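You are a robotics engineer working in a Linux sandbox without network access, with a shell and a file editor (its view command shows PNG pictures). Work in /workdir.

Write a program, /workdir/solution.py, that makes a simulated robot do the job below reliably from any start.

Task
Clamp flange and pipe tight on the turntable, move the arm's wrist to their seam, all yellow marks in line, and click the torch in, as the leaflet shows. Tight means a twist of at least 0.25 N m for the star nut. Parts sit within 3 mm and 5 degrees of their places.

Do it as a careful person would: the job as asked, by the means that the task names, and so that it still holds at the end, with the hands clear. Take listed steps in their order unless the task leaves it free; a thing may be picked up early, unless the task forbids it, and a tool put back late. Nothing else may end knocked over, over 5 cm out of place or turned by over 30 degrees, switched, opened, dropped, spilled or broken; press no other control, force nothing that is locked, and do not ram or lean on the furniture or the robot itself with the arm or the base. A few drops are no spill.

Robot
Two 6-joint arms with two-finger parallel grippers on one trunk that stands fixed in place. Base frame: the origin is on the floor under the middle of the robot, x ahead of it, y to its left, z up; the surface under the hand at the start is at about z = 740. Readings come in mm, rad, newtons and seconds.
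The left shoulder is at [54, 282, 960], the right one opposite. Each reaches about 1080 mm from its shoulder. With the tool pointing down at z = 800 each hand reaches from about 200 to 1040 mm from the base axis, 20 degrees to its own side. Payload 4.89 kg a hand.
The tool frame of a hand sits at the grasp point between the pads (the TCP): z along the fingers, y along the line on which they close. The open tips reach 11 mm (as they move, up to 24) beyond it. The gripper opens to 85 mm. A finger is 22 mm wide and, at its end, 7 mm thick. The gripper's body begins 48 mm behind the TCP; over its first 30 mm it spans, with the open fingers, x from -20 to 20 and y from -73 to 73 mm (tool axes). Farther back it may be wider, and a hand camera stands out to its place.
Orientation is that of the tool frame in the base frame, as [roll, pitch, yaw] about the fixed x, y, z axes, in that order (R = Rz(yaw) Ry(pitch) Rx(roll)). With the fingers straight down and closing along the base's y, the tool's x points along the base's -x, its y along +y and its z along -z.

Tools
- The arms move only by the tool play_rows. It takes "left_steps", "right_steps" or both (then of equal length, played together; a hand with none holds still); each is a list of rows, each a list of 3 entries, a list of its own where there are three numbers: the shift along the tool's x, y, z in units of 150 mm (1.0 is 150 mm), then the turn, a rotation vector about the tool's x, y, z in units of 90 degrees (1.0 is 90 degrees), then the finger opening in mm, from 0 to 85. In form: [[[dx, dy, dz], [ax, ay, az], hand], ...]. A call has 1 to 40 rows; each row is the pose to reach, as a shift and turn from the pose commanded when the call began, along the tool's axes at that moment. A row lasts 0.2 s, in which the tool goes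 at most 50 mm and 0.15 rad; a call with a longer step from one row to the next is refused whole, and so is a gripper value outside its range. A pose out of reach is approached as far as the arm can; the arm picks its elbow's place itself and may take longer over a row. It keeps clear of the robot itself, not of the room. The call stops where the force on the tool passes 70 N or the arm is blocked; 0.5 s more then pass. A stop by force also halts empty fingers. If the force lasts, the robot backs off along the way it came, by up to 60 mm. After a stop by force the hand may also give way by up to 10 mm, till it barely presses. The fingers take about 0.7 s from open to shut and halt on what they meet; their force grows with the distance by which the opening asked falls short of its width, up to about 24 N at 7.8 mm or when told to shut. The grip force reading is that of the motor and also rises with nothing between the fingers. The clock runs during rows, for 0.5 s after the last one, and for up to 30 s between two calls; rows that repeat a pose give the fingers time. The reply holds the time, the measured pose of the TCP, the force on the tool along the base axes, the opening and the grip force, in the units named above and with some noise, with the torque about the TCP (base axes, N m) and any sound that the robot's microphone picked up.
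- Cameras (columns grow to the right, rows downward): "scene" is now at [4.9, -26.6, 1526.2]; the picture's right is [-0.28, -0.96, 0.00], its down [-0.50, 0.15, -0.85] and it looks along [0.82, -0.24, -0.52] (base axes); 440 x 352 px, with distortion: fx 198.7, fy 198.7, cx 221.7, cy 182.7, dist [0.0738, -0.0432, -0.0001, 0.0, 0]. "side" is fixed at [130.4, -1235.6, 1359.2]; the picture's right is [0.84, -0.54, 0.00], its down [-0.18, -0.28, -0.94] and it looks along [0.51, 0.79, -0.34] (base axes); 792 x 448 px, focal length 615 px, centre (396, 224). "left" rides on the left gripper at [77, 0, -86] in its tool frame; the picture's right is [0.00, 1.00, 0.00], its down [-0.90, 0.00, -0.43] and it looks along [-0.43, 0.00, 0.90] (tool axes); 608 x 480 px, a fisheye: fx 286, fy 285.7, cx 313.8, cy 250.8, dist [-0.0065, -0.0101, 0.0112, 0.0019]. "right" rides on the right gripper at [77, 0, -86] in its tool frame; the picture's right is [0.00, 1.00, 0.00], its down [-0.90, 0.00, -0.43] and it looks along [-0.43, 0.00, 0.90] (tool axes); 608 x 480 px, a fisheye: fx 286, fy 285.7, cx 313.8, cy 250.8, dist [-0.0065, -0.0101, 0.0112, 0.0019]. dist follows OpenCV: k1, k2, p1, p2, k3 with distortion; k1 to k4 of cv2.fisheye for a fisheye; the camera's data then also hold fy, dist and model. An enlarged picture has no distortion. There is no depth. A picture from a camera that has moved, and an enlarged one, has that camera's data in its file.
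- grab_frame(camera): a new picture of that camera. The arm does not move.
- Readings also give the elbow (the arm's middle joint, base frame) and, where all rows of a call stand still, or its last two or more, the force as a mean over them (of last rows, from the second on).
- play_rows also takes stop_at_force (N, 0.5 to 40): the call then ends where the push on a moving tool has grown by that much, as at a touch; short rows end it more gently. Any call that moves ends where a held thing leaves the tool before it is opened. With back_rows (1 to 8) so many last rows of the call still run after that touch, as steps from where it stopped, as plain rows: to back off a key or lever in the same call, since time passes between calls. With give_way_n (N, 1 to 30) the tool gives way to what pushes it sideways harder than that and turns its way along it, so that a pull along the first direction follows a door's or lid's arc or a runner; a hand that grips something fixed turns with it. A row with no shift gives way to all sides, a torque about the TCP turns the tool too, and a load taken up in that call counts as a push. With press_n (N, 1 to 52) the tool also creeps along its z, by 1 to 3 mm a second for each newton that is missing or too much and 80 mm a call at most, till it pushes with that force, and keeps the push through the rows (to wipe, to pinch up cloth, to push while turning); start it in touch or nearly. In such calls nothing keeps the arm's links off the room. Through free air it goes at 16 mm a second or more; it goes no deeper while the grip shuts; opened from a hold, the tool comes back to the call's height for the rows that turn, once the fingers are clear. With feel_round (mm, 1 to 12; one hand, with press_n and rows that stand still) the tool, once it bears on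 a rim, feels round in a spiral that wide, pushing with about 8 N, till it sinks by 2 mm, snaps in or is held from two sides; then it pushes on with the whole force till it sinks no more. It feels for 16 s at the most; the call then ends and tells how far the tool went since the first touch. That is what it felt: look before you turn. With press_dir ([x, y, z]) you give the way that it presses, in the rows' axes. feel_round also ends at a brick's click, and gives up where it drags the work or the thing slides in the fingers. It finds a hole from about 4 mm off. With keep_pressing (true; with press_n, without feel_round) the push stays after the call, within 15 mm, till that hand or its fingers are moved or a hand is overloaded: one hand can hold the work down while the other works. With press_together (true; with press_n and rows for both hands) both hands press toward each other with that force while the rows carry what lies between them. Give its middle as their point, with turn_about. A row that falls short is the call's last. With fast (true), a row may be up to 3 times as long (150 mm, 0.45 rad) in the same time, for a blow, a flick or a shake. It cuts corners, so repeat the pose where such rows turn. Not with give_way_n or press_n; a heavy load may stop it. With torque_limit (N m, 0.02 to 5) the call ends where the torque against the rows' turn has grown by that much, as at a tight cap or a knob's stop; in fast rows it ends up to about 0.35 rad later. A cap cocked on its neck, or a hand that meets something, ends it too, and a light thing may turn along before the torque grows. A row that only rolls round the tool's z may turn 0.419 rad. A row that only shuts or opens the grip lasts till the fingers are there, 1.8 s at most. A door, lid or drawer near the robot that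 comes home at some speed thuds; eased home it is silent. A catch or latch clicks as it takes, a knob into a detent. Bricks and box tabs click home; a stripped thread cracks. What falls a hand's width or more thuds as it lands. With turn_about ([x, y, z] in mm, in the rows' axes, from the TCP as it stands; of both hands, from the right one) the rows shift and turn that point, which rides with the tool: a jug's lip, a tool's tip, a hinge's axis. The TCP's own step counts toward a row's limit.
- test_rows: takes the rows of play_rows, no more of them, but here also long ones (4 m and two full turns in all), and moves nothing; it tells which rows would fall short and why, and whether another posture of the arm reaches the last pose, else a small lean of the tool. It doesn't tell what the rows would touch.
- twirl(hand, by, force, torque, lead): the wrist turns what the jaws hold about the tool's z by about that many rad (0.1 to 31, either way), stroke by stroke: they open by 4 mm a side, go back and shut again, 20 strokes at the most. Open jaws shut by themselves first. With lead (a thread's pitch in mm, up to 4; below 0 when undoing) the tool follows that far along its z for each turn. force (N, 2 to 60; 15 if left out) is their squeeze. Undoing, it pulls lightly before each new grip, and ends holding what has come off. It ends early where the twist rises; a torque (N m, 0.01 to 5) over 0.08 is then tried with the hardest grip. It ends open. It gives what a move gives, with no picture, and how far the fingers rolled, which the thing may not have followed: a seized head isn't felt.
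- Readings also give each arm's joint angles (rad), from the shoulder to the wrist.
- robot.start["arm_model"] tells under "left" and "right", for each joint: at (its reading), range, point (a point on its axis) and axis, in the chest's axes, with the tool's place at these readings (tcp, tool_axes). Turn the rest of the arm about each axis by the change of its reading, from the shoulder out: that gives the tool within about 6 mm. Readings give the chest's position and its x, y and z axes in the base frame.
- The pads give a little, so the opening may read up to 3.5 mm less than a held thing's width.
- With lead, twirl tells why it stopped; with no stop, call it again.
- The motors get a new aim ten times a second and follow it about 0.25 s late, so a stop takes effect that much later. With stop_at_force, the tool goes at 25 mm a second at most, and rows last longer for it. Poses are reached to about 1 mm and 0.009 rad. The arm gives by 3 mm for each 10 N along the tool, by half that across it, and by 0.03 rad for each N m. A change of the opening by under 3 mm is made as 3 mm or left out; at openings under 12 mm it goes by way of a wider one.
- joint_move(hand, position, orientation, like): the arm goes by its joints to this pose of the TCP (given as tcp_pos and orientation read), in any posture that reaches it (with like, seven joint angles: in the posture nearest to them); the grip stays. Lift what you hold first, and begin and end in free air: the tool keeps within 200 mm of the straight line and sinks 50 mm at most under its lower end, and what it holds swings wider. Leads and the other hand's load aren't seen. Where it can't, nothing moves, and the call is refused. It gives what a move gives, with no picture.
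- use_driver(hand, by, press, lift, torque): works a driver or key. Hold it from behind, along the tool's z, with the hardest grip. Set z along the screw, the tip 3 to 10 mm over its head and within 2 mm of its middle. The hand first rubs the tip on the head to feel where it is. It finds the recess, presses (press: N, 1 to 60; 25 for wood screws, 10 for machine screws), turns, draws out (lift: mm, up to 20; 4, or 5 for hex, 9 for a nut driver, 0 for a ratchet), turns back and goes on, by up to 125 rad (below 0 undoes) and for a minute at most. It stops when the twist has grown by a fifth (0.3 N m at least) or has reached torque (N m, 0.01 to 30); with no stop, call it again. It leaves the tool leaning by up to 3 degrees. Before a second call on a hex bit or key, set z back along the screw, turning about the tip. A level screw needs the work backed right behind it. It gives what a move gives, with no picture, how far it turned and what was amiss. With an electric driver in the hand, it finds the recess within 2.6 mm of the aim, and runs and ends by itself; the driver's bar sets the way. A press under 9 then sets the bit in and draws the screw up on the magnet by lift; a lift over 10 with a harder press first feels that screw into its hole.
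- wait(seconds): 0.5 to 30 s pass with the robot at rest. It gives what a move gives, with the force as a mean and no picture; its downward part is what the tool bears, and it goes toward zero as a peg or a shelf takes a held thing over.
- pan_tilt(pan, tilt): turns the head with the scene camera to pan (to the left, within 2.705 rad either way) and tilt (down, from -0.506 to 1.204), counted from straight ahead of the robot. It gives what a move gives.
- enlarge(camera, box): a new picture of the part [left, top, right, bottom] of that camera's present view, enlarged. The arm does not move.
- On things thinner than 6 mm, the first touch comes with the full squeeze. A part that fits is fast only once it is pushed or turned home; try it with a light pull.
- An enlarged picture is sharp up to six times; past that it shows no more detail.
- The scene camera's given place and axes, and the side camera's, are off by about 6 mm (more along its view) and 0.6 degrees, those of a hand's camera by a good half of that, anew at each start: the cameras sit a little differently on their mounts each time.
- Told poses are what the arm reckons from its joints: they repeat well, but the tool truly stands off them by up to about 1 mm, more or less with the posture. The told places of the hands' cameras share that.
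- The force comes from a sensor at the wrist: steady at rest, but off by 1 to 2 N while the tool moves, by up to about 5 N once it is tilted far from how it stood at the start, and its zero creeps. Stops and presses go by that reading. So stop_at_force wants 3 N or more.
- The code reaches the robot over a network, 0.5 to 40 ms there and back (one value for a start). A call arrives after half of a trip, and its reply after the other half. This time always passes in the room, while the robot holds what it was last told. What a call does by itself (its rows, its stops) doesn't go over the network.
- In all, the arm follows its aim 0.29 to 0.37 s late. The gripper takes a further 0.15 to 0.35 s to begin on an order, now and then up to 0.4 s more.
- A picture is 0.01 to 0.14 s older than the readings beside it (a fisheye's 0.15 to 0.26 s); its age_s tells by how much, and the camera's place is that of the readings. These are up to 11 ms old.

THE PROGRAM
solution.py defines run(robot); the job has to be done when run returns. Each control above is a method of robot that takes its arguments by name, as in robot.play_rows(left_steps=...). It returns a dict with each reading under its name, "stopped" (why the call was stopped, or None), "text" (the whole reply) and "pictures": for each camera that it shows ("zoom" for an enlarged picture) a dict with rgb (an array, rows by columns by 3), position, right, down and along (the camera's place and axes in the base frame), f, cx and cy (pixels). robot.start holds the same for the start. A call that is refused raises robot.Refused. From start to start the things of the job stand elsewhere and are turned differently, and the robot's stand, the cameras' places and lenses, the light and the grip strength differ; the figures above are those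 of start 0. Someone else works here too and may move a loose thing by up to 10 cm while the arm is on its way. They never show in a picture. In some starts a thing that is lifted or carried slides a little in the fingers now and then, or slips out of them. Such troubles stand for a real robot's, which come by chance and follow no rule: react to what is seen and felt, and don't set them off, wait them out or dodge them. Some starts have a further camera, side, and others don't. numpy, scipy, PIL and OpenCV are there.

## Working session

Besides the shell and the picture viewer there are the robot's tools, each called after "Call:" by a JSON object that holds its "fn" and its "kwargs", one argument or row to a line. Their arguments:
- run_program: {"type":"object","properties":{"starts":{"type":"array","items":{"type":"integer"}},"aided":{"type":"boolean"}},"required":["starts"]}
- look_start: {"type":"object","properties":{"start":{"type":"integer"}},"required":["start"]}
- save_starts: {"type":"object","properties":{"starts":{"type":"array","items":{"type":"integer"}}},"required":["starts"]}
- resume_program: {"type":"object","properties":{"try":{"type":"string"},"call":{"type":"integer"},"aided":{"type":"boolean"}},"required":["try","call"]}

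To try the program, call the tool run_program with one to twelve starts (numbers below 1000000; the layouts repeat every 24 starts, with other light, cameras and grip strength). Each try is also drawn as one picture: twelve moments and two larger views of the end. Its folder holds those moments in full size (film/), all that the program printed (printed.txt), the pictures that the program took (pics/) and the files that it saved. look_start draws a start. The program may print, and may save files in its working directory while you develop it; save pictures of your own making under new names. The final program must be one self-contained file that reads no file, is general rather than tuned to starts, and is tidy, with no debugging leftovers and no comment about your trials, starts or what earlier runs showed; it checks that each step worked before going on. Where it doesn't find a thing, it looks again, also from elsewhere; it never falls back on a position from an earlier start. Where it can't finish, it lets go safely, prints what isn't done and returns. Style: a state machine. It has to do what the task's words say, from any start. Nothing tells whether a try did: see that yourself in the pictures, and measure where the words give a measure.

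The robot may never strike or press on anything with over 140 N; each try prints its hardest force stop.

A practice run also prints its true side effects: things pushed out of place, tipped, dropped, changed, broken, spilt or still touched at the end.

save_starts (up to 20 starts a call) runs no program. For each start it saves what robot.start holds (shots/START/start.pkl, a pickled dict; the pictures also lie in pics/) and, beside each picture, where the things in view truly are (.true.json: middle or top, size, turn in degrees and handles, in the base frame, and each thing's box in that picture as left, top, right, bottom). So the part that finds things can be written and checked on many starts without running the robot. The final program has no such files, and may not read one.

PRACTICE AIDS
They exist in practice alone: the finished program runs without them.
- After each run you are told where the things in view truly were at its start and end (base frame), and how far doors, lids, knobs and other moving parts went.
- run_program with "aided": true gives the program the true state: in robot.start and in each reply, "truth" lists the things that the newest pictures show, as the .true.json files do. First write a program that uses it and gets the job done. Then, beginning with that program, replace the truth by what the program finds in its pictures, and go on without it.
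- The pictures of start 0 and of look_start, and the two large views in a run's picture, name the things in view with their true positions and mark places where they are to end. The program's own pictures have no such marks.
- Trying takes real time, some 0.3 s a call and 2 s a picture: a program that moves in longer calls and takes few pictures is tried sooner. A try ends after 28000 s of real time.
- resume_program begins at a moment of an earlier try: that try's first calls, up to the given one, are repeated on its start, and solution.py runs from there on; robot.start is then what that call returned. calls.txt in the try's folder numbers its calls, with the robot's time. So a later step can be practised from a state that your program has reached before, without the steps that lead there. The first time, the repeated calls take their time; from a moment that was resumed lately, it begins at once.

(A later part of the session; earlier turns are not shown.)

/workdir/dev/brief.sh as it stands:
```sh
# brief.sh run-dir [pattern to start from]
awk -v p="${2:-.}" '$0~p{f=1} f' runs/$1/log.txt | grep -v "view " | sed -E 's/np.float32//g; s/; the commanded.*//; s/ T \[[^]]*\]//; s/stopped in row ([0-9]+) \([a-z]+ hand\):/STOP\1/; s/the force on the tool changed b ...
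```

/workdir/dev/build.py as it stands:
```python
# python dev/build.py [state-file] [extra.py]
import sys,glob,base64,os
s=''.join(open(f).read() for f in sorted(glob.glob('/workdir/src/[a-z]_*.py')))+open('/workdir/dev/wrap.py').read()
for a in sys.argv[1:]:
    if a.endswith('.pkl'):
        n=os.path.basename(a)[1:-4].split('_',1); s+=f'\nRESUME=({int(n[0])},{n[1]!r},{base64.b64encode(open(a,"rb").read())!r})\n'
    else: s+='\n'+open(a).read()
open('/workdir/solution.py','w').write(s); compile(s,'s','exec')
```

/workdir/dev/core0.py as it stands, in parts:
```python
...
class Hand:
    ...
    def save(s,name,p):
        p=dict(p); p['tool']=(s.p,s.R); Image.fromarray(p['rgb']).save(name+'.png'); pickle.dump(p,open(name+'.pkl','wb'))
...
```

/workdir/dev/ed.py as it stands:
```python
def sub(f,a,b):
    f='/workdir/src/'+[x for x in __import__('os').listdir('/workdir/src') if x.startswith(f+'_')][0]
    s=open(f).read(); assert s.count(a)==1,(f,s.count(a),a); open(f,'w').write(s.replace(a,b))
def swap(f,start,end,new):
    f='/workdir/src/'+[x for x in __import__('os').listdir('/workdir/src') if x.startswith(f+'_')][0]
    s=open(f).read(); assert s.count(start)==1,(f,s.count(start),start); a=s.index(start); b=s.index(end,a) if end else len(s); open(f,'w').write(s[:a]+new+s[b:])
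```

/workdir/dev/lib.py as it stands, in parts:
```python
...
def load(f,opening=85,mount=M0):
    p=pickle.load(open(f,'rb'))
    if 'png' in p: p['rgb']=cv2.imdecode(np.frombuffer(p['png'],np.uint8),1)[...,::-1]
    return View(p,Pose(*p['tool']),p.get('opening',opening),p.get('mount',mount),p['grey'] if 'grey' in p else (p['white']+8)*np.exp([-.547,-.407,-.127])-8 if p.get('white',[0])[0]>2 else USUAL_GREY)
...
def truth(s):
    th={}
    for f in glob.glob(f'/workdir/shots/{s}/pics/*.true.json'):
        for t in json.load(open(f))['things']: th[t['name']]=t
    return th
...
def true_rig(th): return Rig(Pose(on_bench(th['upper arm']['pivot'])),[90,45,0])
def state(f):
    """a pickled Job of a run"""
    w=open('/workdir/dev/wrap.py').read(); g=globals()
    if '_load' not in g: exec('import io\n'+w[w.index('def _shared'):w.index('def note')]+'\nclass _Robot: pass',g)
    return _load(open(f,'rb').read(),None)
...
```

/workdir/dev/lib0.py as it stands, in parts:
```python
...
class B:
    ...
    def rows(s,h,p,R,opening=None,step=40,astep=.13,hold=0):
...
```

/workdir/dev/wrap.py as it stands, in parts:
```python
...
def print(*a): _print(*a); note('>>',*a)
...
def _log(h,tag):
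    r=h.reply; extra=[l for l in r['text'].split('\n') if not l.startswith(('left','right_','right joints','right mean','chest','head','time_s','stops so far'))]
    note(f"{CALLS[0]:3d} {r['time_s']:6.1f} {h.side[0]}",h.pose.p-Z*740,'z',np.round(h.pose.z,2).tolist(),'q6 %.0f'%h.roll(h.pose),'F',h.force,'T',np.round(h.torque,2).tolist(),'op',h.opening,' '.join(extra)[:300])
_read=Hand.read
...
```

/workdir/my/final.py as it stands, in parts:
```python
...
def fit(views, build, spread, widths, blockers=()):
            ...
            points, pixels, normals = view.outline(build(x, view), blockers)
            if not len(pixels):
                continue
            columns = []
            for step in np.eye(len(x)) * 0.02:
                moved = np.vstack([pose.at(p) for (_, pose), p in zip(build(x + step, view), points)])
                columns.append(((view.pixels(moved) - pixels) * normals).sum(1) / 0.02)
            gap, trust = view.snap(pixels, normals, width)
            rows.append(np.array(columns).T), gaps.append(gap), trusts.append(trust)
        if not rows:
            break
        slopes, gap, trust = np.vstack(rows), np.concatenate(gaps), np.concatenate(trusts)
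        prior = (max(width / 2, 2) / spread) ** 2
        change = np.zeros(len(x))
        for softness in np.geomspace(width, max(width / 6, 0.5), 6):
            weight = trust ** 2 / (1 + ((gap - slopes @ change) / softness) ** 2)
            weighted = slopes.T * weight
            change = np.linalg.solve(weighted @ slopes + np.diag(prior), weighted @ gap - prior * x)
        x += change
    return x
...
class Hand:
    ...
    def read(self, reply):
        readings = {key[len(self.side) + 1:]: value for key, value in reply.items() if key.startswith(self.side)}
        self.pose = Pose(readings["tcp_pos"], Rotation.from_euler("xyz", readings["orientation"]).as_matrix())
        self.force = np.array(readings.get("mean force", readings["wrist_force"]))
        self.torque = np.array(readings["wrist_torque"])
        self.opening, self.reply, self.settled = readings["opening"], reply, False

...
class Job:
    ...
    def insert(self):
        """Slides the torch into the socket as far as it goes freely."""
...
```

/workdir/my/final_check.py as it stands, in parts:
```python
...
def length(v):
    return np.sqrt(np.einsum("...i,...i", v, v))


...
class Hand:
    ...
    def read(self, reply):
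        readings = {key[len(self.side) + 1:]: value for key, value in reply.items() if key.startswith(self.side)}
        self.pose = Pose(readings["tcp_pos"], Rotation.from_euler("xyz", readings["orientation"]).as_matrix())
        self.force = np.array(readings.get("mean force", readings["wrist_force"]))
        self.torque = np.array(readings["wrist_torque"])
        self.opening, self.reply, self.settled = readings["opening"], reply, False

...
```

```bash
cd /workdir && cat > dev/t69.py <<'E'
exec(open('/workdir/dev/lib.py').read())
for s in range(1000,1048):
    if not os.path.exists(f'shots/{s}/start.pkl'): continue
    st=pickle.load(open(f'shots/{s}/start.pkl','rb')); th=truth(s)
    sh=np.add(st['chest position'],st['arm_model']['right']['point'][0]); 
    if 'upper arm' not in th: print(s,'?'); continue
    stud=true_rig(th).stud.p
    print(s%24,sh.round().tolist(),stud[:2].round().tolist(),round(length((stud-sh)[:2])),end=' | ' if s%2==0 else '\n')
E
python dev/t69.py
```

```text
16 [60.0, -420.0, 960.0] [820.0, -130.0] 813 | 17 [60.0, -420.0, 960.0] [820.0, -130.0] 814
18 [60.0, -420.0, 960.0] [820.0, -130.0] 813 | 19 [60.0, -420.0, 960.0] [820.0, -180.0] 797
20 [60.0, -420.0, 960.0] [820.0, -130.0] 814 | 21 [60.0, -420.0, 960.0] [820.0, -180.0] 797
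22 [60.0, -420.0, 960.0] [820.0, -130.0] 814 | 23 [60.0, -420.0, 960.0] [820.0, -130.0] 814
0 [60.0, -420.0, 960.0] [820.0, -130.0] 813 | 1 [60.0, -420.0, 960.0] [820.0, -130.0] 813
2 [60.0, -420.0, 960.0] [820.0, -130.0] 813 | 3 [60.0, -420.0, 960.0] [820.0, -230.0] 783
1012 ?
5 [60.0, -420.0, 960.0] [820.0, -180.0] 797
6 [60.0, -420.0, 960.0] [820.0, -80.0] 833 | 7 [60.0, -420.0, 960.0] [820.0, -80.0] 832
8 [60.0, -420.0, 960.0] [870.0, -30.0] 899 | 9 [60.0, -420.0, 960.0] [820.0, -130.0] 813
10 [60.0, -420.0, 960.0] [820.0, -130.0] 813 | 11 [60.0, -420.0, 960.0] [820.0, -130.0] 813
12 [60.0, -420.0, 960.0] [820.0, -230.0] 783 | 13 [60.0, -420.0, 960.0] [820.0, -80.0] 833
14 [60.0, -420.0, 960.0] [820.0, -130.0] 814 | 15 [60.0, -420.0, 960.0] [820.0, -130.0] 814
16 [60.0, -420.0, 960.0] [820.0, -130.0] 813 | 17 [60.0, -420.0, 960.0] [820.0, -130.0] 813
18 [60.0, -420.0, 960.0] [820.0, -130.0] 813 | 19 [60.0, -420.0, 960.0] [820.0, -180.0] 797
20 [60.0, -420.0, 960.0] [820.0, -130.0] 813 | 21 [60.0, -420.0, 960.0] [820.0, -180.0] 797
22 [60.0, -420.0, 960.0] [820.0, -130.0] 813 | 23 [60.0, -420.0, 960.0] [820.0, -130.0] 814
0 [60.0, -420.0, 960.0] [820.0, -130.0] 814 | 1 [60.0, -420.0, 960.0] [820.0, -130.0] 813
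2 [60.0, -420.0, 960.0] [820.0, -130.0] 814 | 3 [60.0, -420.0, 960.0] [820.0, -230.0] 783
4 [60.0, -420.0, 960.0] [870.0, -80.0] 878 | 5 [60.0, -420.0, 960.0] [820.0, -180.0] 797
6 [60.0, -420.0, 960.0] [820.0, -80.0] 833 | 7 [60.0, -420.0, 960.0] [820.0, -80.0] 833
8 [60.0, -420.0, 960.0] [870.0, -30.0] 899 | 9 [60.0, -420.0, 960.0] [820.0, -130.0] 814
10 [60.0, -420.0, 960.0] [820.0, -130.0] 814 | 11 [60.0, -420.0, 960.0] [820.0, -130.0] 813
12 [60.0, -420.0, 960.0] [820.0, -230.0] 783 | 13 [60.0, -420.0, 960.0] [820.0, -80.0] 833
14 [60.0, -420.0, 960.0] [820.0, -130.0] 813 | 15 [60.0, -420.0, 960.0] [820.0, -130.0] 814
```

```bash
cd /workdir && python dev/build.py && rm -rf bak/src_040 && cp -r src bak/src_040 && df -h /workdir | tail -1
```

```text
/dev/vda        252G   13G   69G  16% /
```

Call:
{"fn": "run_program", "kwargs": {
  "starts": [156,157,158,159,160,161,162,163,164,165,166,167]
}}

```text
start 156: the program ran to its end; ended at 601 s after 236 calls; force stops 0; side effects: none; picture: runs/040_start156/film.png
truly, at the start (base frame, mm): copper mandrel middle [713.0, -50.0, 758.0], turned -82.0 degrees; steel flange middle [837.0, -97.0, 746.0], turned -119.0 degrees; pipe stub middle [659.0, -267.0, 765.0], turned -170.0 degrees; brass clamp washer middle [689.0, 37.0, 745.0], turned -82.0 degrees; star nut middle [915.0, 114.0, 755.0], turned 130.0 degrees; teaching torch middle [752.0, -740.0, 756.0], turned 72.0 degrees; forearm middle [788.0, -452.0, 910.0], turned to 45.0 degrees (shut 15.0, open 120.0); wrist middle [743.0, -512.0, 901.0], turned to 0.0 degrees (shut 0.0, open 60.0); upper arm middle [855.0, -440.0, 945.0], turned to 90.0 degrees (shut -15.0, open 105.0)
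truly, at the end (base frame, mm): copper mandrel middle [820.0, -230.0, 825.0], turned -105.0 degrees; steel flange middle [820.0, -230.0, 821.0], turned -89.0 degrees; pipe stub middle [819.0, -230.0, 852.0], turned -170.0 degrees; brass clamp washer middle [820.0, -230.0, 882.0], turned -112.0 degrees; star nut middle [820.0, -230.0, 902.0], turned 73.0 degrees; teaching torch middle [821.0, -317.0, 897.0], turned 150.0 degrees; wrist middle [829.0, -328.0, 893.0], turned to 45.4 degrees (shut 0.0, open 60.0)
truly, parts that move: forearm turns from 15 (shut) to 120 (open) degrees: 45 at the start, 44.9 to 91.5 on the way, 90.2 at the end; wrist turns from 0 (shut) to 60 (open) degrees: 0 at the start, 0 to 45.5 on the way, 45.4 at the end; upper arm turns from -15 (shut) to 105 (open) degrees: 90 at the start, -0.6 to 90.2 on the way, -0.3 at the end
Trouble: the fingers didn't close on the mandrel
end: attempts {'mandrel': 4, 'star nut': 2, 'torch': 2}

start 157: the program ran to its end; ended at 582 s after 239 calls; force stops 0; side effects: none; picture: runs/040_start157/film.png
truly, at the start (base frame, mm): copper mandrel middle [747.0, 86.0, 758.0], turned 79.0 degrees; steel flange middle [684.0, -47.0, 746.0], turned 135.0 degrees; pipe stub middle [947.0, 198.0, 765.0], turned 121.0 degrees; brass clamp washer middle [901.0, 71.0, 745.0], turned -89.0 degrees; star nut middle [866.0, 153.0, 755.0], turned 3.0 degrees; teaching torch middle [1032.0, -304.0, 756.0], turned 94.0 degrees; wrist middle [743.0, -362.0, 901.0], turned to 0.0 degrees (shut 0.0, open 60.0); forearm middle [788.0, -302.0, 910.0], turned to 45.0 degrees (shut 15.0, open 120.0); upper arm middle [856.0, -290.0, 945.0], turned to 90.0 degrees (shut -15.0, open 105.0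)
truly, at the end (base frame, mm): copper mandrel middle [820.0, -80.0, 825.0], turned 55.0 degrees; steel flange middle [820.0, -80.0, 821.0], turned 143.0 degrees; pipe stub middle [821.0, -80.0, 852.0], turned 71.0 degrees; brass clamp washer middle [820.0, -80.0, 882.0], turned -100.0 degrees; star nut middle [820.0, -80.0, 902.0], turned -36.0 degrees; teaching torch middle [820.0, -168.0, 897.0], turned 136.0 degrees
truly, parts that move: wrist turns from 0 (shut) to 60 (open) degrees: 0 at the start, 0 to 45.5 on the way, 45.4 at the end; forearm turns from 15 (shut) to 120 (open) degrees: 45 at the start, 44.5 to 90.2 on the way, 90.2 at the end; upper arm turns from -15 (shut) to 105 (open) degrees: 90 at the start, -0.6 to 90.2 on the way, 0.1 at the end
end: attempts {'pipe': 2, 'star nut': 2, 'torch': 2}

start 158: the program ran to its end; ended at 604 s after 239 calls; force stops 0; side effects: none; picture: runs/040_start158/film.png
truly, at the start (base frame, mm): copper mandrel middle [682.0, 34.0, 758.0], turned 18.0 degrees; steel flange middle [856.0, 174.0, 746.0], turned -104.0 degrees; pipe stub middle [810.0, 287.0, 765.0], turned -126.0 degrees; brass clamp washer middle [796.0, 36.0, 745.0], turned -122.0 degrees; star nut middle [673.0, -77.0, 755.0], turned 17.0 degrees; teaching torch middle [778.0, -494.0, 756.0], turned -118.0 degrees; forearm middle [788.0, -352.0, 910.0], turned to 45.0 degrees (shut 15.0, open 120.0); wrist middle [743.0, -412.0, 901.0], turned to 0.0 degrees (shut 0.0, open 60.0); upper arm middle [856.0, -340.0, 945.0], turned to 90.0 degrees (shut -15.0, open 105.0)
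truly, at the end (base frame, mm): copper mandrel middle [820.0, -130.0, 825.0], turned -7.0 degrees; steel flange middle [820.0, -130.0, 821.0], turned -124.0 degrees; pipe stub middle [819.0, -130.0, 852.0], turned -135.0 degrees; brass clamp washer middle [820.0, -130.0, 882.0], turned -127.0 degrees; star nut middle [820.0, -130.0, 902.0], turned -15.0 degrees; teaching torch middle [821.0, -217.0, 897.0], turned 85.0 degrees
truly, parts that move: forearm turns from 15 (shut) to 120 (open) degrees: 45 at the start, 44.6 to 90.1 on the way, 90.1 at the end; wrist turns from 0 (shut) to 60 (open) degrees: 0 at the start, 0 to 45.5 on the way, 45.4 at the end; upper arm turns from -15 (shut) to 105 (open) degrees: 90 at the start, -0.4 to 90.2 on the way, -0.3 at the end
Trouble: the pipe slipped out
end: attempts {'pipe': 5, 'torch': 2}

start 159: the program ran to its end; ended at 690 s after 292 calls; force stops 0; side effects: none; picture: runs/040_start159/film.png
truly, at the start (base frame, mm): copper mandrel middle [887.0, 233.0, 758.0], turned 88.0 degrees; steel flange middle [663.0, -19.0, 746.0], turned 101.0 degrees; pipe stub middle [977.0, 154.0, 765.0], turned -169.0 degrees; brass clamp washer middle [695.0, 176.0, 745.0], turned 95.0 degrees; star nut middle [821.0, 5.0, 755.0], turned 166.0 degrees; teaching torch middle [874.0, -625.0, 756.0], turned 141.0 degrees; forearm middle [788.0, -352.0, 910.0], turned to 45.0 degrees (shut 15.0, open 120.0); wrist middle [743.0, -412.0, 901.0], turned to 0.0 degrees (shut 0.0, open 60.0); upper arm middle [856.0, -340.0, 945.0], turned to 90.0 degrees (shut -15.0, open 105.0)
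truly, at the end (base frame, mm): copper mandrel middle [820.0, -130.0, 825.0], turned 55.0 degrees; steel flange middle [820.0, -130.0, 821.0], turned 92.0 degrees; pipe stub middle [820.0, -130.0, 852.0], turned 173.0 degrees; brass clamp washer middle [820.0, -130.0, 882.0], turned 75.0 degrees; star nut middle [820.0, -130.0, 902.0], turned 128.0 degrees; teaching torch middle [820.0, -218.0, 897.0], turned 149.0 degrees
truly, parts that move: forearm turns from 15 (shut) to 120 (open) degrees: 45 at the start, 44.5 to 91.2 on the way, 90.3 at the end; wrist turns from 0 (shut) to 60 (open) degrees: 0 at the start, 0 to 45.6 on the way, 45.4 at the end; upper arm turns from -15 (shut) to 105 (open) degrees: 90 at the start, -0.5 to 90.2 on the way, -0.2 at the end
Trouble: the mandrel slipped out
Trouble: the flange slipped out
Trouble: the pipe slipped out
Trouble: the pipe slipped out
end: attempts {'mandrel': 4, 'flange': 4, 'pipe': 8, 'torch': 2}

start 160: the program ran to its end; ended at 606 s after 237 calls; force stops 0; side effects: none; picture: runs/040_start160/film.png
truly, at the start (base frame, mm): copper mandrel middle [790.0, 173.0, 758.0], turned 42.0 degrees; steel flange middle [793.0, -1.0, 746.0], turned 31.0 degrees; pipe stub middle [718.0, 58.0, 765.0], turned 100.0 degrees; brass clamp washer middle [947.0, 63.0, 745.0], turned -9.0 degrees; star nut middle [655.0, -165.0, 755.0], turned 49.0 degrees; teaching torch middle [878.0, -500.0, 756.0], turned 49.0 degrees; wrist middle [743.0, -412.0, 901.0], turned to 0.0 degrees (shut 0.0, open 60.0); forearm middle [788.0, -352.0, 910.0], turned to 45.0 degrees (shut 15.0, open 120.0); upper arm middle [856.0, -340.0, 945.0], turned to 90.0 degrees (shut -15.0, open 105.0)
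truly, at the end (base frame, mm): copper mandrel middle [820.0, -130.0, 825.0], turned 25.0 degrees; steel flange middle [820.0, -130.0, 821.0], turned 43.0 degrees; pipe stub middle [819.0, -130.0, 852.0], turned 80.0 degrees; brass clamp washer middle [820.0, -130.0, 882.0], turned 17.0 degrees; star nut middle [820.0, -130.0, 902.0], turned 24.0 degrees; teaching torch middle [821.0, -217.0, 897.0], turned -30.0 degrees
truly, parts that move: wrist turns from 0 (shut) to 60 (open) degrees: 0 at the start, 0 to 45.5 on the way, 45.4 at the end; forearm turns from 15 (shut) to 120 (open) degrees: 45 at the start, 44.5 to 90.3 on the way, 90.2 at the end; upper arm turns from -15 (shut) to 105 (open) degrees: 90 at the start, -0.6 to 90.1 on the way, -0.2 at the end
Trouble: the fingers didn't close on the flange
end: attempts {'flange': 4, 'washer': 2, 'torch': 2}

start 161: the program ran to its end; ended at 738 s after 290 calls; force stops 0; side effects: none; picture: runs/040_start161/film.png
truly, at the start (base frame, mm): copper mandrel middle [877.0, 28.0, 758.0], turned 98.0 degrees; steel flange middle [816.0, 171.0, 746.0], turned -164.0 degrees; pipe stub middle [668.0, -207.0, 765.0], turned -103.0 degrees; brass clamp washer middle [774.0, 10.0, 745.0], turned -159.0 degrees; star nut middle [924.0, 204.0, 755.0], turned -12.0 degrees; teaching torch middle [945.0, -457.0, 756.0], turned 93.0 degrees; wrist middle [743.0, -412.0, 901.0], turned to 0.0 degrees (shut 0.0, open 60.0); forearm middle [788.0, -352.0, 910.0], turned to 45.0 degrees (shut 15.0, open 120.0); upper arm middle [856.0, -340.0, 945.0], turned to 90.0 degrees (shut -15.0, open 105.0)
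truly, at the end (base frame, mm): copper mandrel middle [820.0, -130.0, 825.0], turned 89.0 degrees; steel flange middle [820.0, -130.0, 821.0], turned 178.0 degrees; pipe stub middle [819.0, -130.0, 852.0], turned -108.0 degrees; brass clamp washer middle [820.0, -130.0, 882.0], turned -161.0 degrees; star nut middle [820.0, -130.0, 902.0], turned 25.0 degrees; teaching torch middle [821.0, -217.0, 897.0], turned 149.0 degrees
truly, parts that move: wrist turns from 0 (shut) to 60 (open) degrees: 0 at the start, 0 to 45.5 on the way, 45.4 at the end; forearm turns from 15 (shut) to 120 (open) degrees: 45 at the start, 44.9 to 90.8 on the way, 90.1 at the end; upper arm turns from -15 (shut) to 105 (open) degrees: 90 at the start, -0.9 to 90.2 on the way, -0.3 at the end
Trouble: the star nut slipped out
Trouble: the torch slipped out
end: attempts {'star nut': 7, 'torch': 5}

start 162: the program ran to its end; ended at 616 s after 225 calls; force stops 0; side effects: none; picture: runs/040_start162/film.png
truly, at the start (base frame, mm): copper mandrel middle [832.0, 162.0, 758.0], turned -70.0 degrees; steel flange middle [896.0, 33.0, 746.0], turned 4.0 degrees; pipe stub middle [707.0, 23.0, 765.0], turned -53.0 degrees; brass clamp washer middle [716.0, -125.0, 745.0], turned 100.0 degrees; star nut middle [921.0, 207.0, 755.0], turned -24.0 degrees; teaching torch middle [810.0, -390.0, 761.0], turned -179.0 degrees; forearm middle [788.0, -352.0, 910.0], turned to 45.0 degrees (shut 15.0, open 120.0); wrist middle [743.0, -412.0, 901.0], turned to 0.0 degrees (shut 0.0, open 60.0); upper arm middle [856.0, -340.0, 945.0], turned to 90.0 degrees (shut -15.0, open 105.0)
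truly, at the end (base frame, mm): copper mandrel middle [820.0, -130.0, 825.0], turned -93.0 degrees; steel flange middle [820.0, -130.0, 821.0], turned -3.0 degrees; pipe stub middle [820.0, -130.0, 852.0], turned -59.0 degrees; brass clamp washer middle [820.0, -130.0, 882.0], turned 94.0 degrees; star nut middle [820.0, -130.0, 902.0], turned -102.0 degrees; teaching torch middle [820.0, -217.0, 897.0], turned 157.0 degrees
truly, parts that move: forearm turns from 15 (shut) to 120 (open) degrees: 45 at the start, 44.3 to 90.8 on the way, 90.2 at the end; wrist turns from 0 (shut) to 60 (open) degrees: 0 at the start, 0 to 45.5 on the way, 45.4 at the end; upper arm turns from -15 (shut) to 105 (open) degrees: 90 at the start, -0.5 to 90.2 on the way, -0.2 at the end
end: attempts {'star nut': 2, 'torch': 2}

start 163: the program ran to its end; ended at 524 s after 205 calls; force stops 0; side effects: none; picture: runs/040_start163/film.png
truly, at the start (base frame, mm): copper mandrel middle [964.0, -59.0, 758.0], turned -175.0 degrees; steel flange middle [931.0, 96.0, 746.0], turned -135.0 degrees; pipe stub middle [771.0, 150.0, 765.0], turned -25.0 degrees; brass clamp washer middle [678.0, 140.0, 745.0], turned 150.0 degrees; star nut middle [729.0, -186.0, 755.0], turned -149.0 degrees; teaching torch middle [761.0, -549.0, 756.0], turned 70.0 degrees; forearm middle [788.0, -402.0, 910.0], turned to 45.0 degrees (shut 15.0, open 120.0); wrist middle [743.0, -462.0, 901.0], turned to 0.0 degrees (shut 0.0, open 60.0); upper arm middle [856.0, -390.0, 945.0], turned to 90.0 degrees (shut -15.0, open 105.0)
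truly, at the end (base frame, mm): copper mandrel middle [820.0, -180.0, 825.0], turned -133.0 degrees; steel flange middle [820.0, -180.0, 821.0], turned -137.0 degrees; pipe stub middle [819.0, -180.0, 852.0], turned -45.0 degrees; brass clamp washer middle [820.0, -180.0, 882.0], turned 131.0 degrees; star nut middle [820.0, -180.0, 902.0], turned -160.0 degrees; teaching torch middle [820.0, -268.0, 897.0], turned 149.0 degrees; wrist middle [829.0, -278.0, 893.0], turned to 45.4 degrees (shut 0.0, open 60.0)
truly, parts that move: forearm turns from 15 (shut) to 120 (open) degrees: 45 at the start, 44.6 to 90.3 on the way, 90.3 at the end; wrist turns from 0 (shut) to 60 (open) degrees: 0 at the start, 0 to 45.6 on the way, 45.4 at the end; upper arm turns from -15 (shut) to 105 (open) degrees: 90 at the start, -0.4 to 90.3 on the way, -0.2 at the end
end: attempts {'torch': 2}

start 164: the program ran to its end; ended at 601 s after 236 calls; force stops 0; side effects: none; picture: runs/040_start164/film.png
truly, at the start (base frame, mm): copper mandrel middle [756.0, 190.0, 758.0], turned 154.0 degrees; steel flange middle [964.0, 18.0, 746.0], turned -50.0 degrees; pipe stub middle [779.0, 17.0, 765.0], turned -178.0 degrees; brass clamp washer middle [963.0, 176.0, 745.0], turned -104.0 degrees; star nut middle [848.0, 7.0, 755.0], turned 176.0 degrees; teaching torch middle [929.0, -462.0, 758.0], turned -21.0 degrees; forearm middle [788.0, -352.0, 910.0], turned to 45.0 degrees (shut 15.0, open 120.0); wrist middle [743.0, -412.0, 901.0], turned to 0.0 degrees (shut 0.0, open 60.0); upper arm middle [856.0, -340.0, 945.0], turned to 90.0 degrees (shut -15.0, open 105.0)
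truly, at the end (base frame, mm): copper mandrel middle [820.0, -130.0, 825.0], turned 140.0 degrees; steel flange middle [820.0, -130.0, 821.0], turned -23.0 degrees; pipe stub middle [820.0, -130.0, 852.0], turned 178.0 degrees; brass clamp washer middle [820.0, -130.0, 882.0], turned -137.0 degrees; star nut middle [820.0, -130.0, 902.0], turned 141.0 degrees; teaching torch middle [821.0, -217.0, 897.0], turned 144.0 degrees
truly, parts that move: forearm turns from 15 (shut) to 120 (open) degrees: 45 at the start, 44.4 to 90.5 on the way, 90.3 at the end; wrist turns from 0 (shut) to 60 (open) degrees: 0 at the start, 0 to 45.6 on the way, 45.3 at the end; upper arm turns from -15 (shut) to 105 (open) degrees: 90 at the start, -0.5 to 90.2 on the way, -0.3 at the end
end: attempts {'flange': 2, 'washer': 2, 'torch': 2}

start 165: the program ran to its end; ended at 568 s after 220 calls; force stops 0; side effects: none; picture: runs/040_start165/film.png
truly, at the start (base frame, mm): copper mandrel middle [762.0, 76.0, 758.0], turned -133.0 degrees; steel flange middle [736.0, 211.0, 746.0], turned -66.0 degrees; pipe stub middle [896.0, -46.0, 765.0], turned -18.0 degrees; brass clamp washer middle [722.0, -127.0, 745.0], turned 5.0 degrees; star nut middle [974.0, 19.0, 755.0], turned -17.0 degrees; teaching torch middle [762.0, -561.0, 756.0], turned -122.0 degrees; wrist middle [743.0, -462.0, 901.0], turned to 0.0 degrees (shut 0.0, open 60.0); forearm middle [788.0, -402.0, 910.0], turned to 45.0 degrees (shut 15.0, open 120.0); upper arm middle [856.0, -390.0, 945.0], turned to 90.0 degrees (shut -15.0, open 105.0)
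truly, at the end (base frame, mm): copper mandrel middle [820.0, -180.0, 825.0], turned -156.0 degrees; steel flange middle [820.0, -180.0, 821.0], turned -91.0 degrees; pipe stub middle [820.0, -179.0, 852.0], turned -23.0 degrees; brass clamp washer middle [820.0, -180.0, 882.0], turned 0.0 degrees; star nut middle [820.0, -180.0, 902.0], turned -10.0 degrees; teaching torch middle [820.0, -267.0, 897.0], turned 87.0 degrees; wrist middle [829.0, -278.0, 893.0], turned to 45.4 degrees (shut 0.0, open 60.0)
truly, parts that move: wrist turns from 0 (shut) to 60 (open) degrees: 0 at the start, 0 to 45.8 on the way, 45.4 at the end; forearm turns from 15 (shut) to 120 (open) degrees: 45 at the start, 44.6 to 90.3 on the way, 90.3 at the end; upper arm turns from -15 (shut) to 105 (open) degrees: 90 at the start, -0.5 to 90.2 on the way, -0.2 at the end
end: attempts {'star nut': 2, 'torch': 2}

start 166: the program ran to its end; ended at 566 s after 217 calls; force stops 0; side effects: none; picture: runs/040_start166/film.png
truly, at the start (base frame, mm): copper mandrel middle [670.0, -58.0, 758.0], turned 59.0 degrees; steel flange middle [663.0, 79.0, 746.0], turned 112.0 degrees; pipe stub middle [713.0, 232.0, 765.0], turned 146.0 degrees; brass clamp washer middle [804.0, 72.0, 745.0], turned 162.0 degrees; star nut middle [780.0, 227.0, 755.0], turned 71.0 degrees; teaching torch middle [761.0, -454.0, 756.0], turned -151.0 degrees; forearm middle [788.0, -352.0, 910.0], turned to 45.0 degrees (shut 15.0, open 120.0); wrist middle [743.0, -412.0, 901.0], turned to 0.0 degrees (shut 0.0, open 60.0); upper arm middle [856.0, -340.0, 945.0], turned to 90.0 degrees (shut -15.0, open 105.0)
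truly, at the end (base frame, mm): copper mandrel middle [820.0, -130.0, 825.0], turned 56.0 degrees; steel flange middle [820.0, -130.0, 821.0], turned 90.0 degrees; pipe stub middle [820.0, -130.0, 852.0], turned 126.0 degrees; brass clamp washer middle [820.0, -130.0, 882.0], turned 157.0 degrees; star nut middle [820.0, -130.0, 902.0], turned 22.0 degrees; teaching torch middle [821.0, -217.0, 897.0], turned 149.0 degrees
truly, parts that move: forearm turns from 15 (shut) to 120 (open) degrees: 45 at the start, 44.8 to 90.4 on the way, 90.3 at the end; wrist turns from 0 (shut) to 60 (open) degrees: 0 at the start, 0 to 45.5 on the way, 45.4 at the end; upper arm turns from -15 (shut) to 105 (open) degrees: 90 at the start, -0.7 to 90.2 on the way, -0.3 at the end
end: attempts {'star nut': 2, 'torch': 2}

start 167: the program ran to its end; ended at 539 s after 206 calls; force stops 0; side effects: none; picture: runs/040_start167/film.png
truly, at the start (base frame, mm): copper mandrel middle [662.0, -44.0, 758.0], turned -78.0 degrees; steel flange middle [743.0, 28.0, 746.0], turned 71.0 degrees; pipe stub middle [817.0, 227.0, 765.0], turned -131.0 degrees; brass clamp washer middle [786.0, 163.0, 745.0], turned 102.0 degrees; star nut middle [651.0, 103.0, 755.0], turned -65.0 degrees; teaching torch middle [927.0, -559.0, 756.0], turned -113.0 degrees; forearm middle [788.0, -352.0, 910.0], turned to 45.0 degrees (shut 15.0, open 120.0); wrist middle [743.0, -412.0, 901.0], turned to 0.0 degrees (shut 0.0, open 60.0); upper arm middle [856.0, -340.0, 945.0], turned to 90.0 degrees (shut -15.0, open 105.0)
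truly, at the end (base frame, mm): copper mandrel middle [820.0, -130.0, 825.0], turned -84.0 degrees; steel flange middle [820.0, -130.0, 821.0], turned 67.0 degrees; pipe stub middle [820.0, -130.0, 852.0], turned -151.0 degrees; brass clamp washer middle [820.0, -130.0, 882.0], turned 82.0 degrees; star nut middle [820.0, -130.0, 902.0], turned -112.0 degrees; teaching torch middle [821.0, -217.0, 897.0], turned 147.0 degrees
truly, parts that move: forearm turns from 15 (shut) to 120 (open) degrees: 45 at the start, 44.8 to 91 on the way, 90.2 at the end; wrist turns from 0 (shut) to 60 (open) degrees: 0 at the start, 0 to 45.5 on the way, 45.4 at the end; upper arm turns from -15 (shut) to 105 (open) degrees: 90 at the start, -0.6 to 90 on the way, -0.3 at the end
end: attempts {'torch': 2}
```

```bash
cd /workdir && grep -h -i "twist" runs/040_*/log.txt | sed -E 's/.*(op [0-9.]+)/\1/' | cut -c1-260 | sort | uniq | head -14; grep -h -o "heard: [a-z, ]*" runs/040_*/log.txt | sort | uniq -c; ls my | grep -i -E "leaf|sheet"; ls runs/00[1-4]*/ | head -40
```

```text
op 56.7 fingers rolled: 7.069 strokes: 5 stopped: the twist at the wrist rose to the torque asked for
op 56.8 fingers rolled: 4.014 strokes: 4 stopped: the twist at the wrist rose to the torque asked for
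op 56.8 fingers rolled: 7.051 strokes: 5 stopped: the twist at the wrist rose to the torque asked for
op 56.8 fingers rolled: 7.069 strokes: 5 stopped: the twist at the wrist rose to the torque asked for
op 57.0 fingers rolled: 3.962 strokes: 4 stopped: the twist at the wrist rose to the torque asked for
op 57.2 fingers rolled: 3.91 strokes: 4 stopped: the twist at the wrist rose to the torque asked for
op 57.3 fingers rolled: 3.962 strokes: 4 stopped: the twist at the wrist rose to the torque asked for
op 58.0 fingers rolled: 3.944 strokes: 4 stopped: the twist at the wrist rose to the torque asked for
op 58.0 fingers rolled: 3.962 strokes: 4 stopped: the twist at the wrist rose to the torque asked for
op 58.0 fingers rolled: 3.997 strokes: 4 stopped: the twist at the wrist rose to the torque asked for
op 58.4 fingers rolled: 4.014 strokes: 4 stopped: the twist at the wrist rose to the torque asked for
stopped: the twist at the wrist rose to the torque asked for
     36 heard: click
     24 heard: click, click
     12 heard: click, click, click, click
     12 heard: snap
      2 heard: thud stopped in row 
runs/002_start0/:
calls.txt
film
film.png
leaf_scene.png
leaf_side.png
parts_side.png
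pics
printed.txt
rig_right.png
rig_side.png
solution.py
torch_side.png

runs/003_start0/:
calls.txt
film
film.png
l0.pkl
l0.png
pics
printed.txt
solution.py
z00.pkl
z00.png
z01.pkl
z01.png
z02.pkl
z02.png
z10.pkl
z10.png
z11.pkl
z11.png
z12.pkl
z12.png
z20.pkl
z20.png
z21.pkl
z21.png
z22.pkl
```

```bash
cd /workdir && ls runs/003_start0/ my | tr '\n' ' ' | cut -c1-1500; sh dev/brief.sh 040_start167 "== thread star nut" | head -24 | cut -c1-220; grep -h "fingers rolled" runs/040_start167/log.txt | cut -c1-330
```

```text
my: a.png a.txt arm.png b.png b.txt back.png c.png drop21.png drop21b.png f0.txt f1.txt final.py final_check.py load.png nut.png show.png t30.png t32.png t33.png t34.png t35.png t36.png t39.png t42_021_start0.png t42_021_start3.png t42_021_start6.png t42_021_start7.png t42_021_start8.png t44_124.png t44_129.png t46.png t49_020_start22.png t49_020_start30.png t50.png t51.png t52.png torch20.png torch6.png  runs/003_start0/: calls.txt film film.png l0.pkl l0.png pics printed.txt solution.py z00.pkl z00.png z01.pkl z01.png z02.pkl z02.png z10.pkl z10.png z11.pkl z11.png z12.pkl z12.png z20.pkl z20.png z21.pkl z21.png z22.pkl z22.png z30.pkl z30.png z31.pkl z31.png z32.pkl z32.png 
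== thread star nut call 122
123  188.7 r [ 821.  -131.5  208.2] z [-0.0, -0.01, -1.0] q6 1 F [0.7 0.1 0.2] op 39.6 
124  189.7 r [ 821.  -131.6  208.1] z [-0.0, -0.01, -1.0] q6 1 F [ 0.7  0.3 -0. ] op 39.6 
load star nut [1.16, 1.15, 1.13, 0.73, 0.88, 0.8, 0.9] moved [ 0.  -1.  -0.1] [ 0.1  0.2 -0. ] mate [0.8 0.  0.2]
126  193.7 r [ 821.4 -130.1  202.2] z [-0.0, 0.0, -1.0] q6 1 F [-0.4 -0.2 -0.2] op 39.6 
127  195.3 r [ 821.  -130.3  185.9] z [-0.0, 0.0, -1.0] q6 1 F [ 0.1 -0.6  0.3] op 39.6 STOP4 
thread: above seat 9.2 short 0 side [ 0.3 -0.5]
== tighten star nut call 127
128  262.8 r [ 820.3 -130.4  181.8] z [0.0, -0.01, -1.0] q6 151 F [-0.4  0.3  0.4] op 57.6 fingers rolled: 18.326 strokes: 7
time_s: 262.8
left_tcp_pos: [499.9, 450.0, 1119.8]
left_orientation: [-3.138, 0.002, -2.766]
left_wrist_force: [0.1, 0.5, 0.4]
left_mean force: [0.01, 0.52, 0.26]
left_wrist_torque: [-0.09, 0.0, 0.01]
left_opening: 85.3
left_grip_force: 0.0
left_joint angles: [-0.379, -0.171, 0.0, 1.785, 1.616, 1.567, -0.003]
left_elbow: [-5.0, 387.1, 1378.9]
right_tcp_pos: [820.3, -130.4, 921.8]
right_orientation: [3.128, 0.007, 0.712]
right_wrist_force: [-0.2, 0.2, 0.4]
right_mean force: [-0.36, 0.33, 0.39]
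right_wrist_torque: [-0.04, -0.02, 0.01]
128  262.8 r [ 820.3 -130.4  181.8] z [0.0, -0.01, -1.0] q6 151 F [-0.4  0.3  0.4] T [-0.04, -0.02, 0.01] op 57.6 fingers rolled: 18.326 strokes: 7
fingers rolled: 18.326
129  334.8 r [ 820.7 -130.4  179.4] z [0.0, -0.02, -1.0] q6 151 F [-0.5 -0.2  0.9] T [-0.01, 0.0, -0.01] op 57.6 fingers rolled: 15.708 strokes: 6
fingers rolled: 15.708
130  374.0 r [ 819.9 -130.6  179.1] z [-0.0, -0.01, -1.0] q6 -28 F [-0.1 -0.9  0.4] T [0.19, -0.03, -0.01] op 58.0 fingers rolled: 3.944 strokes: 4 stopped: the twist at the wrist rose to the torque asked for
fingers rolled: 3.944
```

View /workdir/runs/003_start0/l0.png

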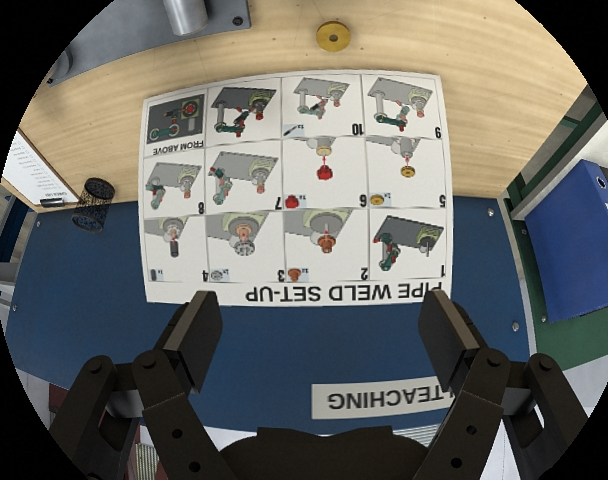

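```bash
cd /workdir && python - <<'E'
from PIL import Image
ims={(c,r):Image.open(f'runs/003_start0/z{c}{r}.png').rotate(180).resize((400,340)) for c in range(4) for r in range(3)}
M=Image.new('RGB',(1600,1020))
for (c,r),im in ims.items(): M.paste(im,((3-c)*400,(2-r)*340))
M.save('my/leaflet_panels.png')
E
```

```text
(no output)
```

View /workdir/my/leaflet_panels.png

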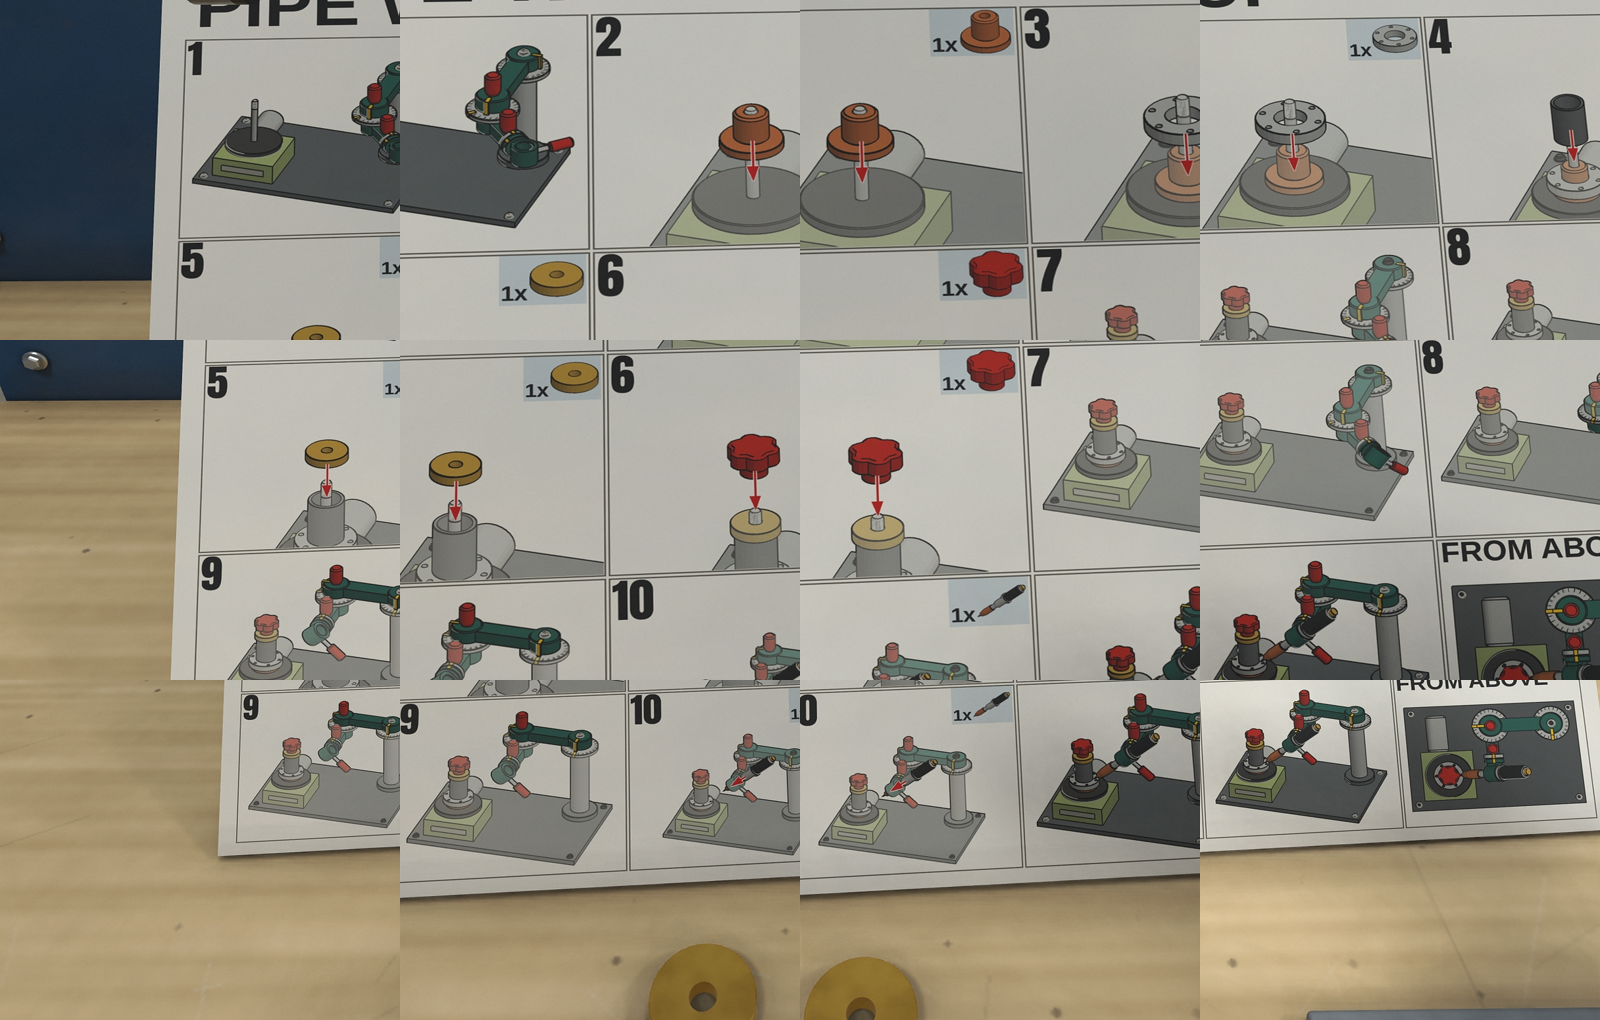

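```bash
cd /workdir && python - <<'E'
import sys; sys.path.insert(0,'dev')
from ed import *
sub('e','''        self.torque = np.array(readings["wrist_torque"])
''','')
sub('c','''            rows.append(np.array(columns).T), gaps.append(gap), trusts.append(trust)
''','''            rows.append(np.array(columns).T)
            gaps.append(gap)
            trusts.append(trust)
''')
s=open('dev/wrap.py').read().replace("np.round(h.torque,2).tolist()","np.round(r[h.side+'_wrist_torque'],2).tolist()"); open('dev/wrap.py','w').write(s)
E
python dev/final.py solution.py && rm -rf bak/src_041 && cp -r src bak/src_041 && cp solution.py bak/final_041.py
grep -n -E "print|open\(|pickle|truth|import |note|debug|TODO" solution.py; grep -n -E "^\s*#|  # " solution.py | grep -v -- "-----" | cut -c1-150; python -m pyflakes solution.py 2>/dev/null; python -c "import solution"; rm -rf __pycache__
```

```text
used once __matmul__ 67
unused in edges {'eye'}
1818 lines
8:import collections
9:import functools
10:import itertools
11:from dataclasses import dataclass
13:import cv2
14:import numpy as np
15:from scipy.spatial.transform import Rotation
816:        """Looks closely where the thing is expected and notes its pose. True if it is there."""
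1426:                print("Trouble:", mishap)
1432:            print("Not done:", ", ".join(step.name for step in undone))
92:# A body is a list of (shape, pose). Each shape answers in its own frame.
124:        inner = max((r for r in bores if r < profile[-1][1] - 4), default=0)    # a thin tube's mouth counts as a face
284:    colour: str             # what gives it away on the bench
285:    cue: float              # where along its axis that colour is
286:    width: float            # across the place where it is gripped to be fitted
287:    waists: tuple           # where along its axis it can be gripped when it lies, and how wide it is there
288:    rests: tuple            # the tilts at which it can come to rest, the wanted one first
289:    grips: tuple = ()       # the grips in which it is fitted: the fingers' slant and place along its axis
290:    seat: float = 0.0       # its height on the turntable
291:    guide: float = 0.0      # the height of the top of what it slides onto
292:    bearings: tuple = (0,)  # the turns about its axis that look different
293:    leans: tuple = tuple(range(7, 90, 10))      # the tilts at which it may lean on something
367:COLLAR_TOP = np.array([-8.0, 27.9])     # of the torch in the socket: ahead of and above the wrist's axis
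377:    goal: float             # where its yellow marks are in line
381:    grip: float             # how far along the knob's axis it is gripped
382:    lag: float              # how far it stays behind the hand that turns it
385:DETENT_PULL = 2.0           # from how far a detent draws its joint in
425:# Colours are told apart by their hue, saturation and lightness against the grey of the rig's plate.
618:LIKELY = 0.55                   # a likeness that is worth a close look
619:TORCH_IN = 4.0                  # within how many mm of its seat the torch is ready to be clicked in
620:SURE, CLEAR = 0.95, 1.25        # a quality that will do, and one that leaves no room for a better guess
728:        self.loose = {}         # the poses of the things that lie about
729:        self.fitted = []        # the parts that sit on the stud, and the torch once it is in
930:    pose: Pose              # in the tool's frame
944:        self.slipped_at = None      # the pose of the last load when it left the fingers
957:    # kinematics
1015:    # moves
1070:    # pictures
1091:HOVER = 60.0            # how far above a grasp the hand stops to look
1092:PAD_DEPTH = 14.0        # how far the finger tips go past the middle of what they grip
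1094:TORCH_OUT = 130.0       # how far out of its seat the torch is lined up
1096:# What a grasp is allowed: the fingers' spare opening, the room round the hand, and the range of the tips' depth.
1104:    pose: Pose              # of the tool
1106:    opening: int            # of the fingers on their way in and out
1172:    # routes
1224:    # grasps
1323:    # fitting
1401:NUT_TORQUE = 0.4        # N m
1403:JOINT_SLACK = 1.5       # how far from its mark a joint may be seen to stand
1404:MOST_ATTEMPTS = 24      # at any one step
1414:        self.step = None            # the thing or joint that is being worked on
1417:        self.fastened = set()       # the nut once it is tight, the torch once it has clicked
1418:        self.arm_in_doubt = False   # whether a mishap may have moved the teaching arm
1442:    # helpers
1535:    # states: finding things
1610:    # states: taking things
1662:    # states: the turntable
1724:    # states: the teaching arm
1779:    # states: trouble, and the end
```

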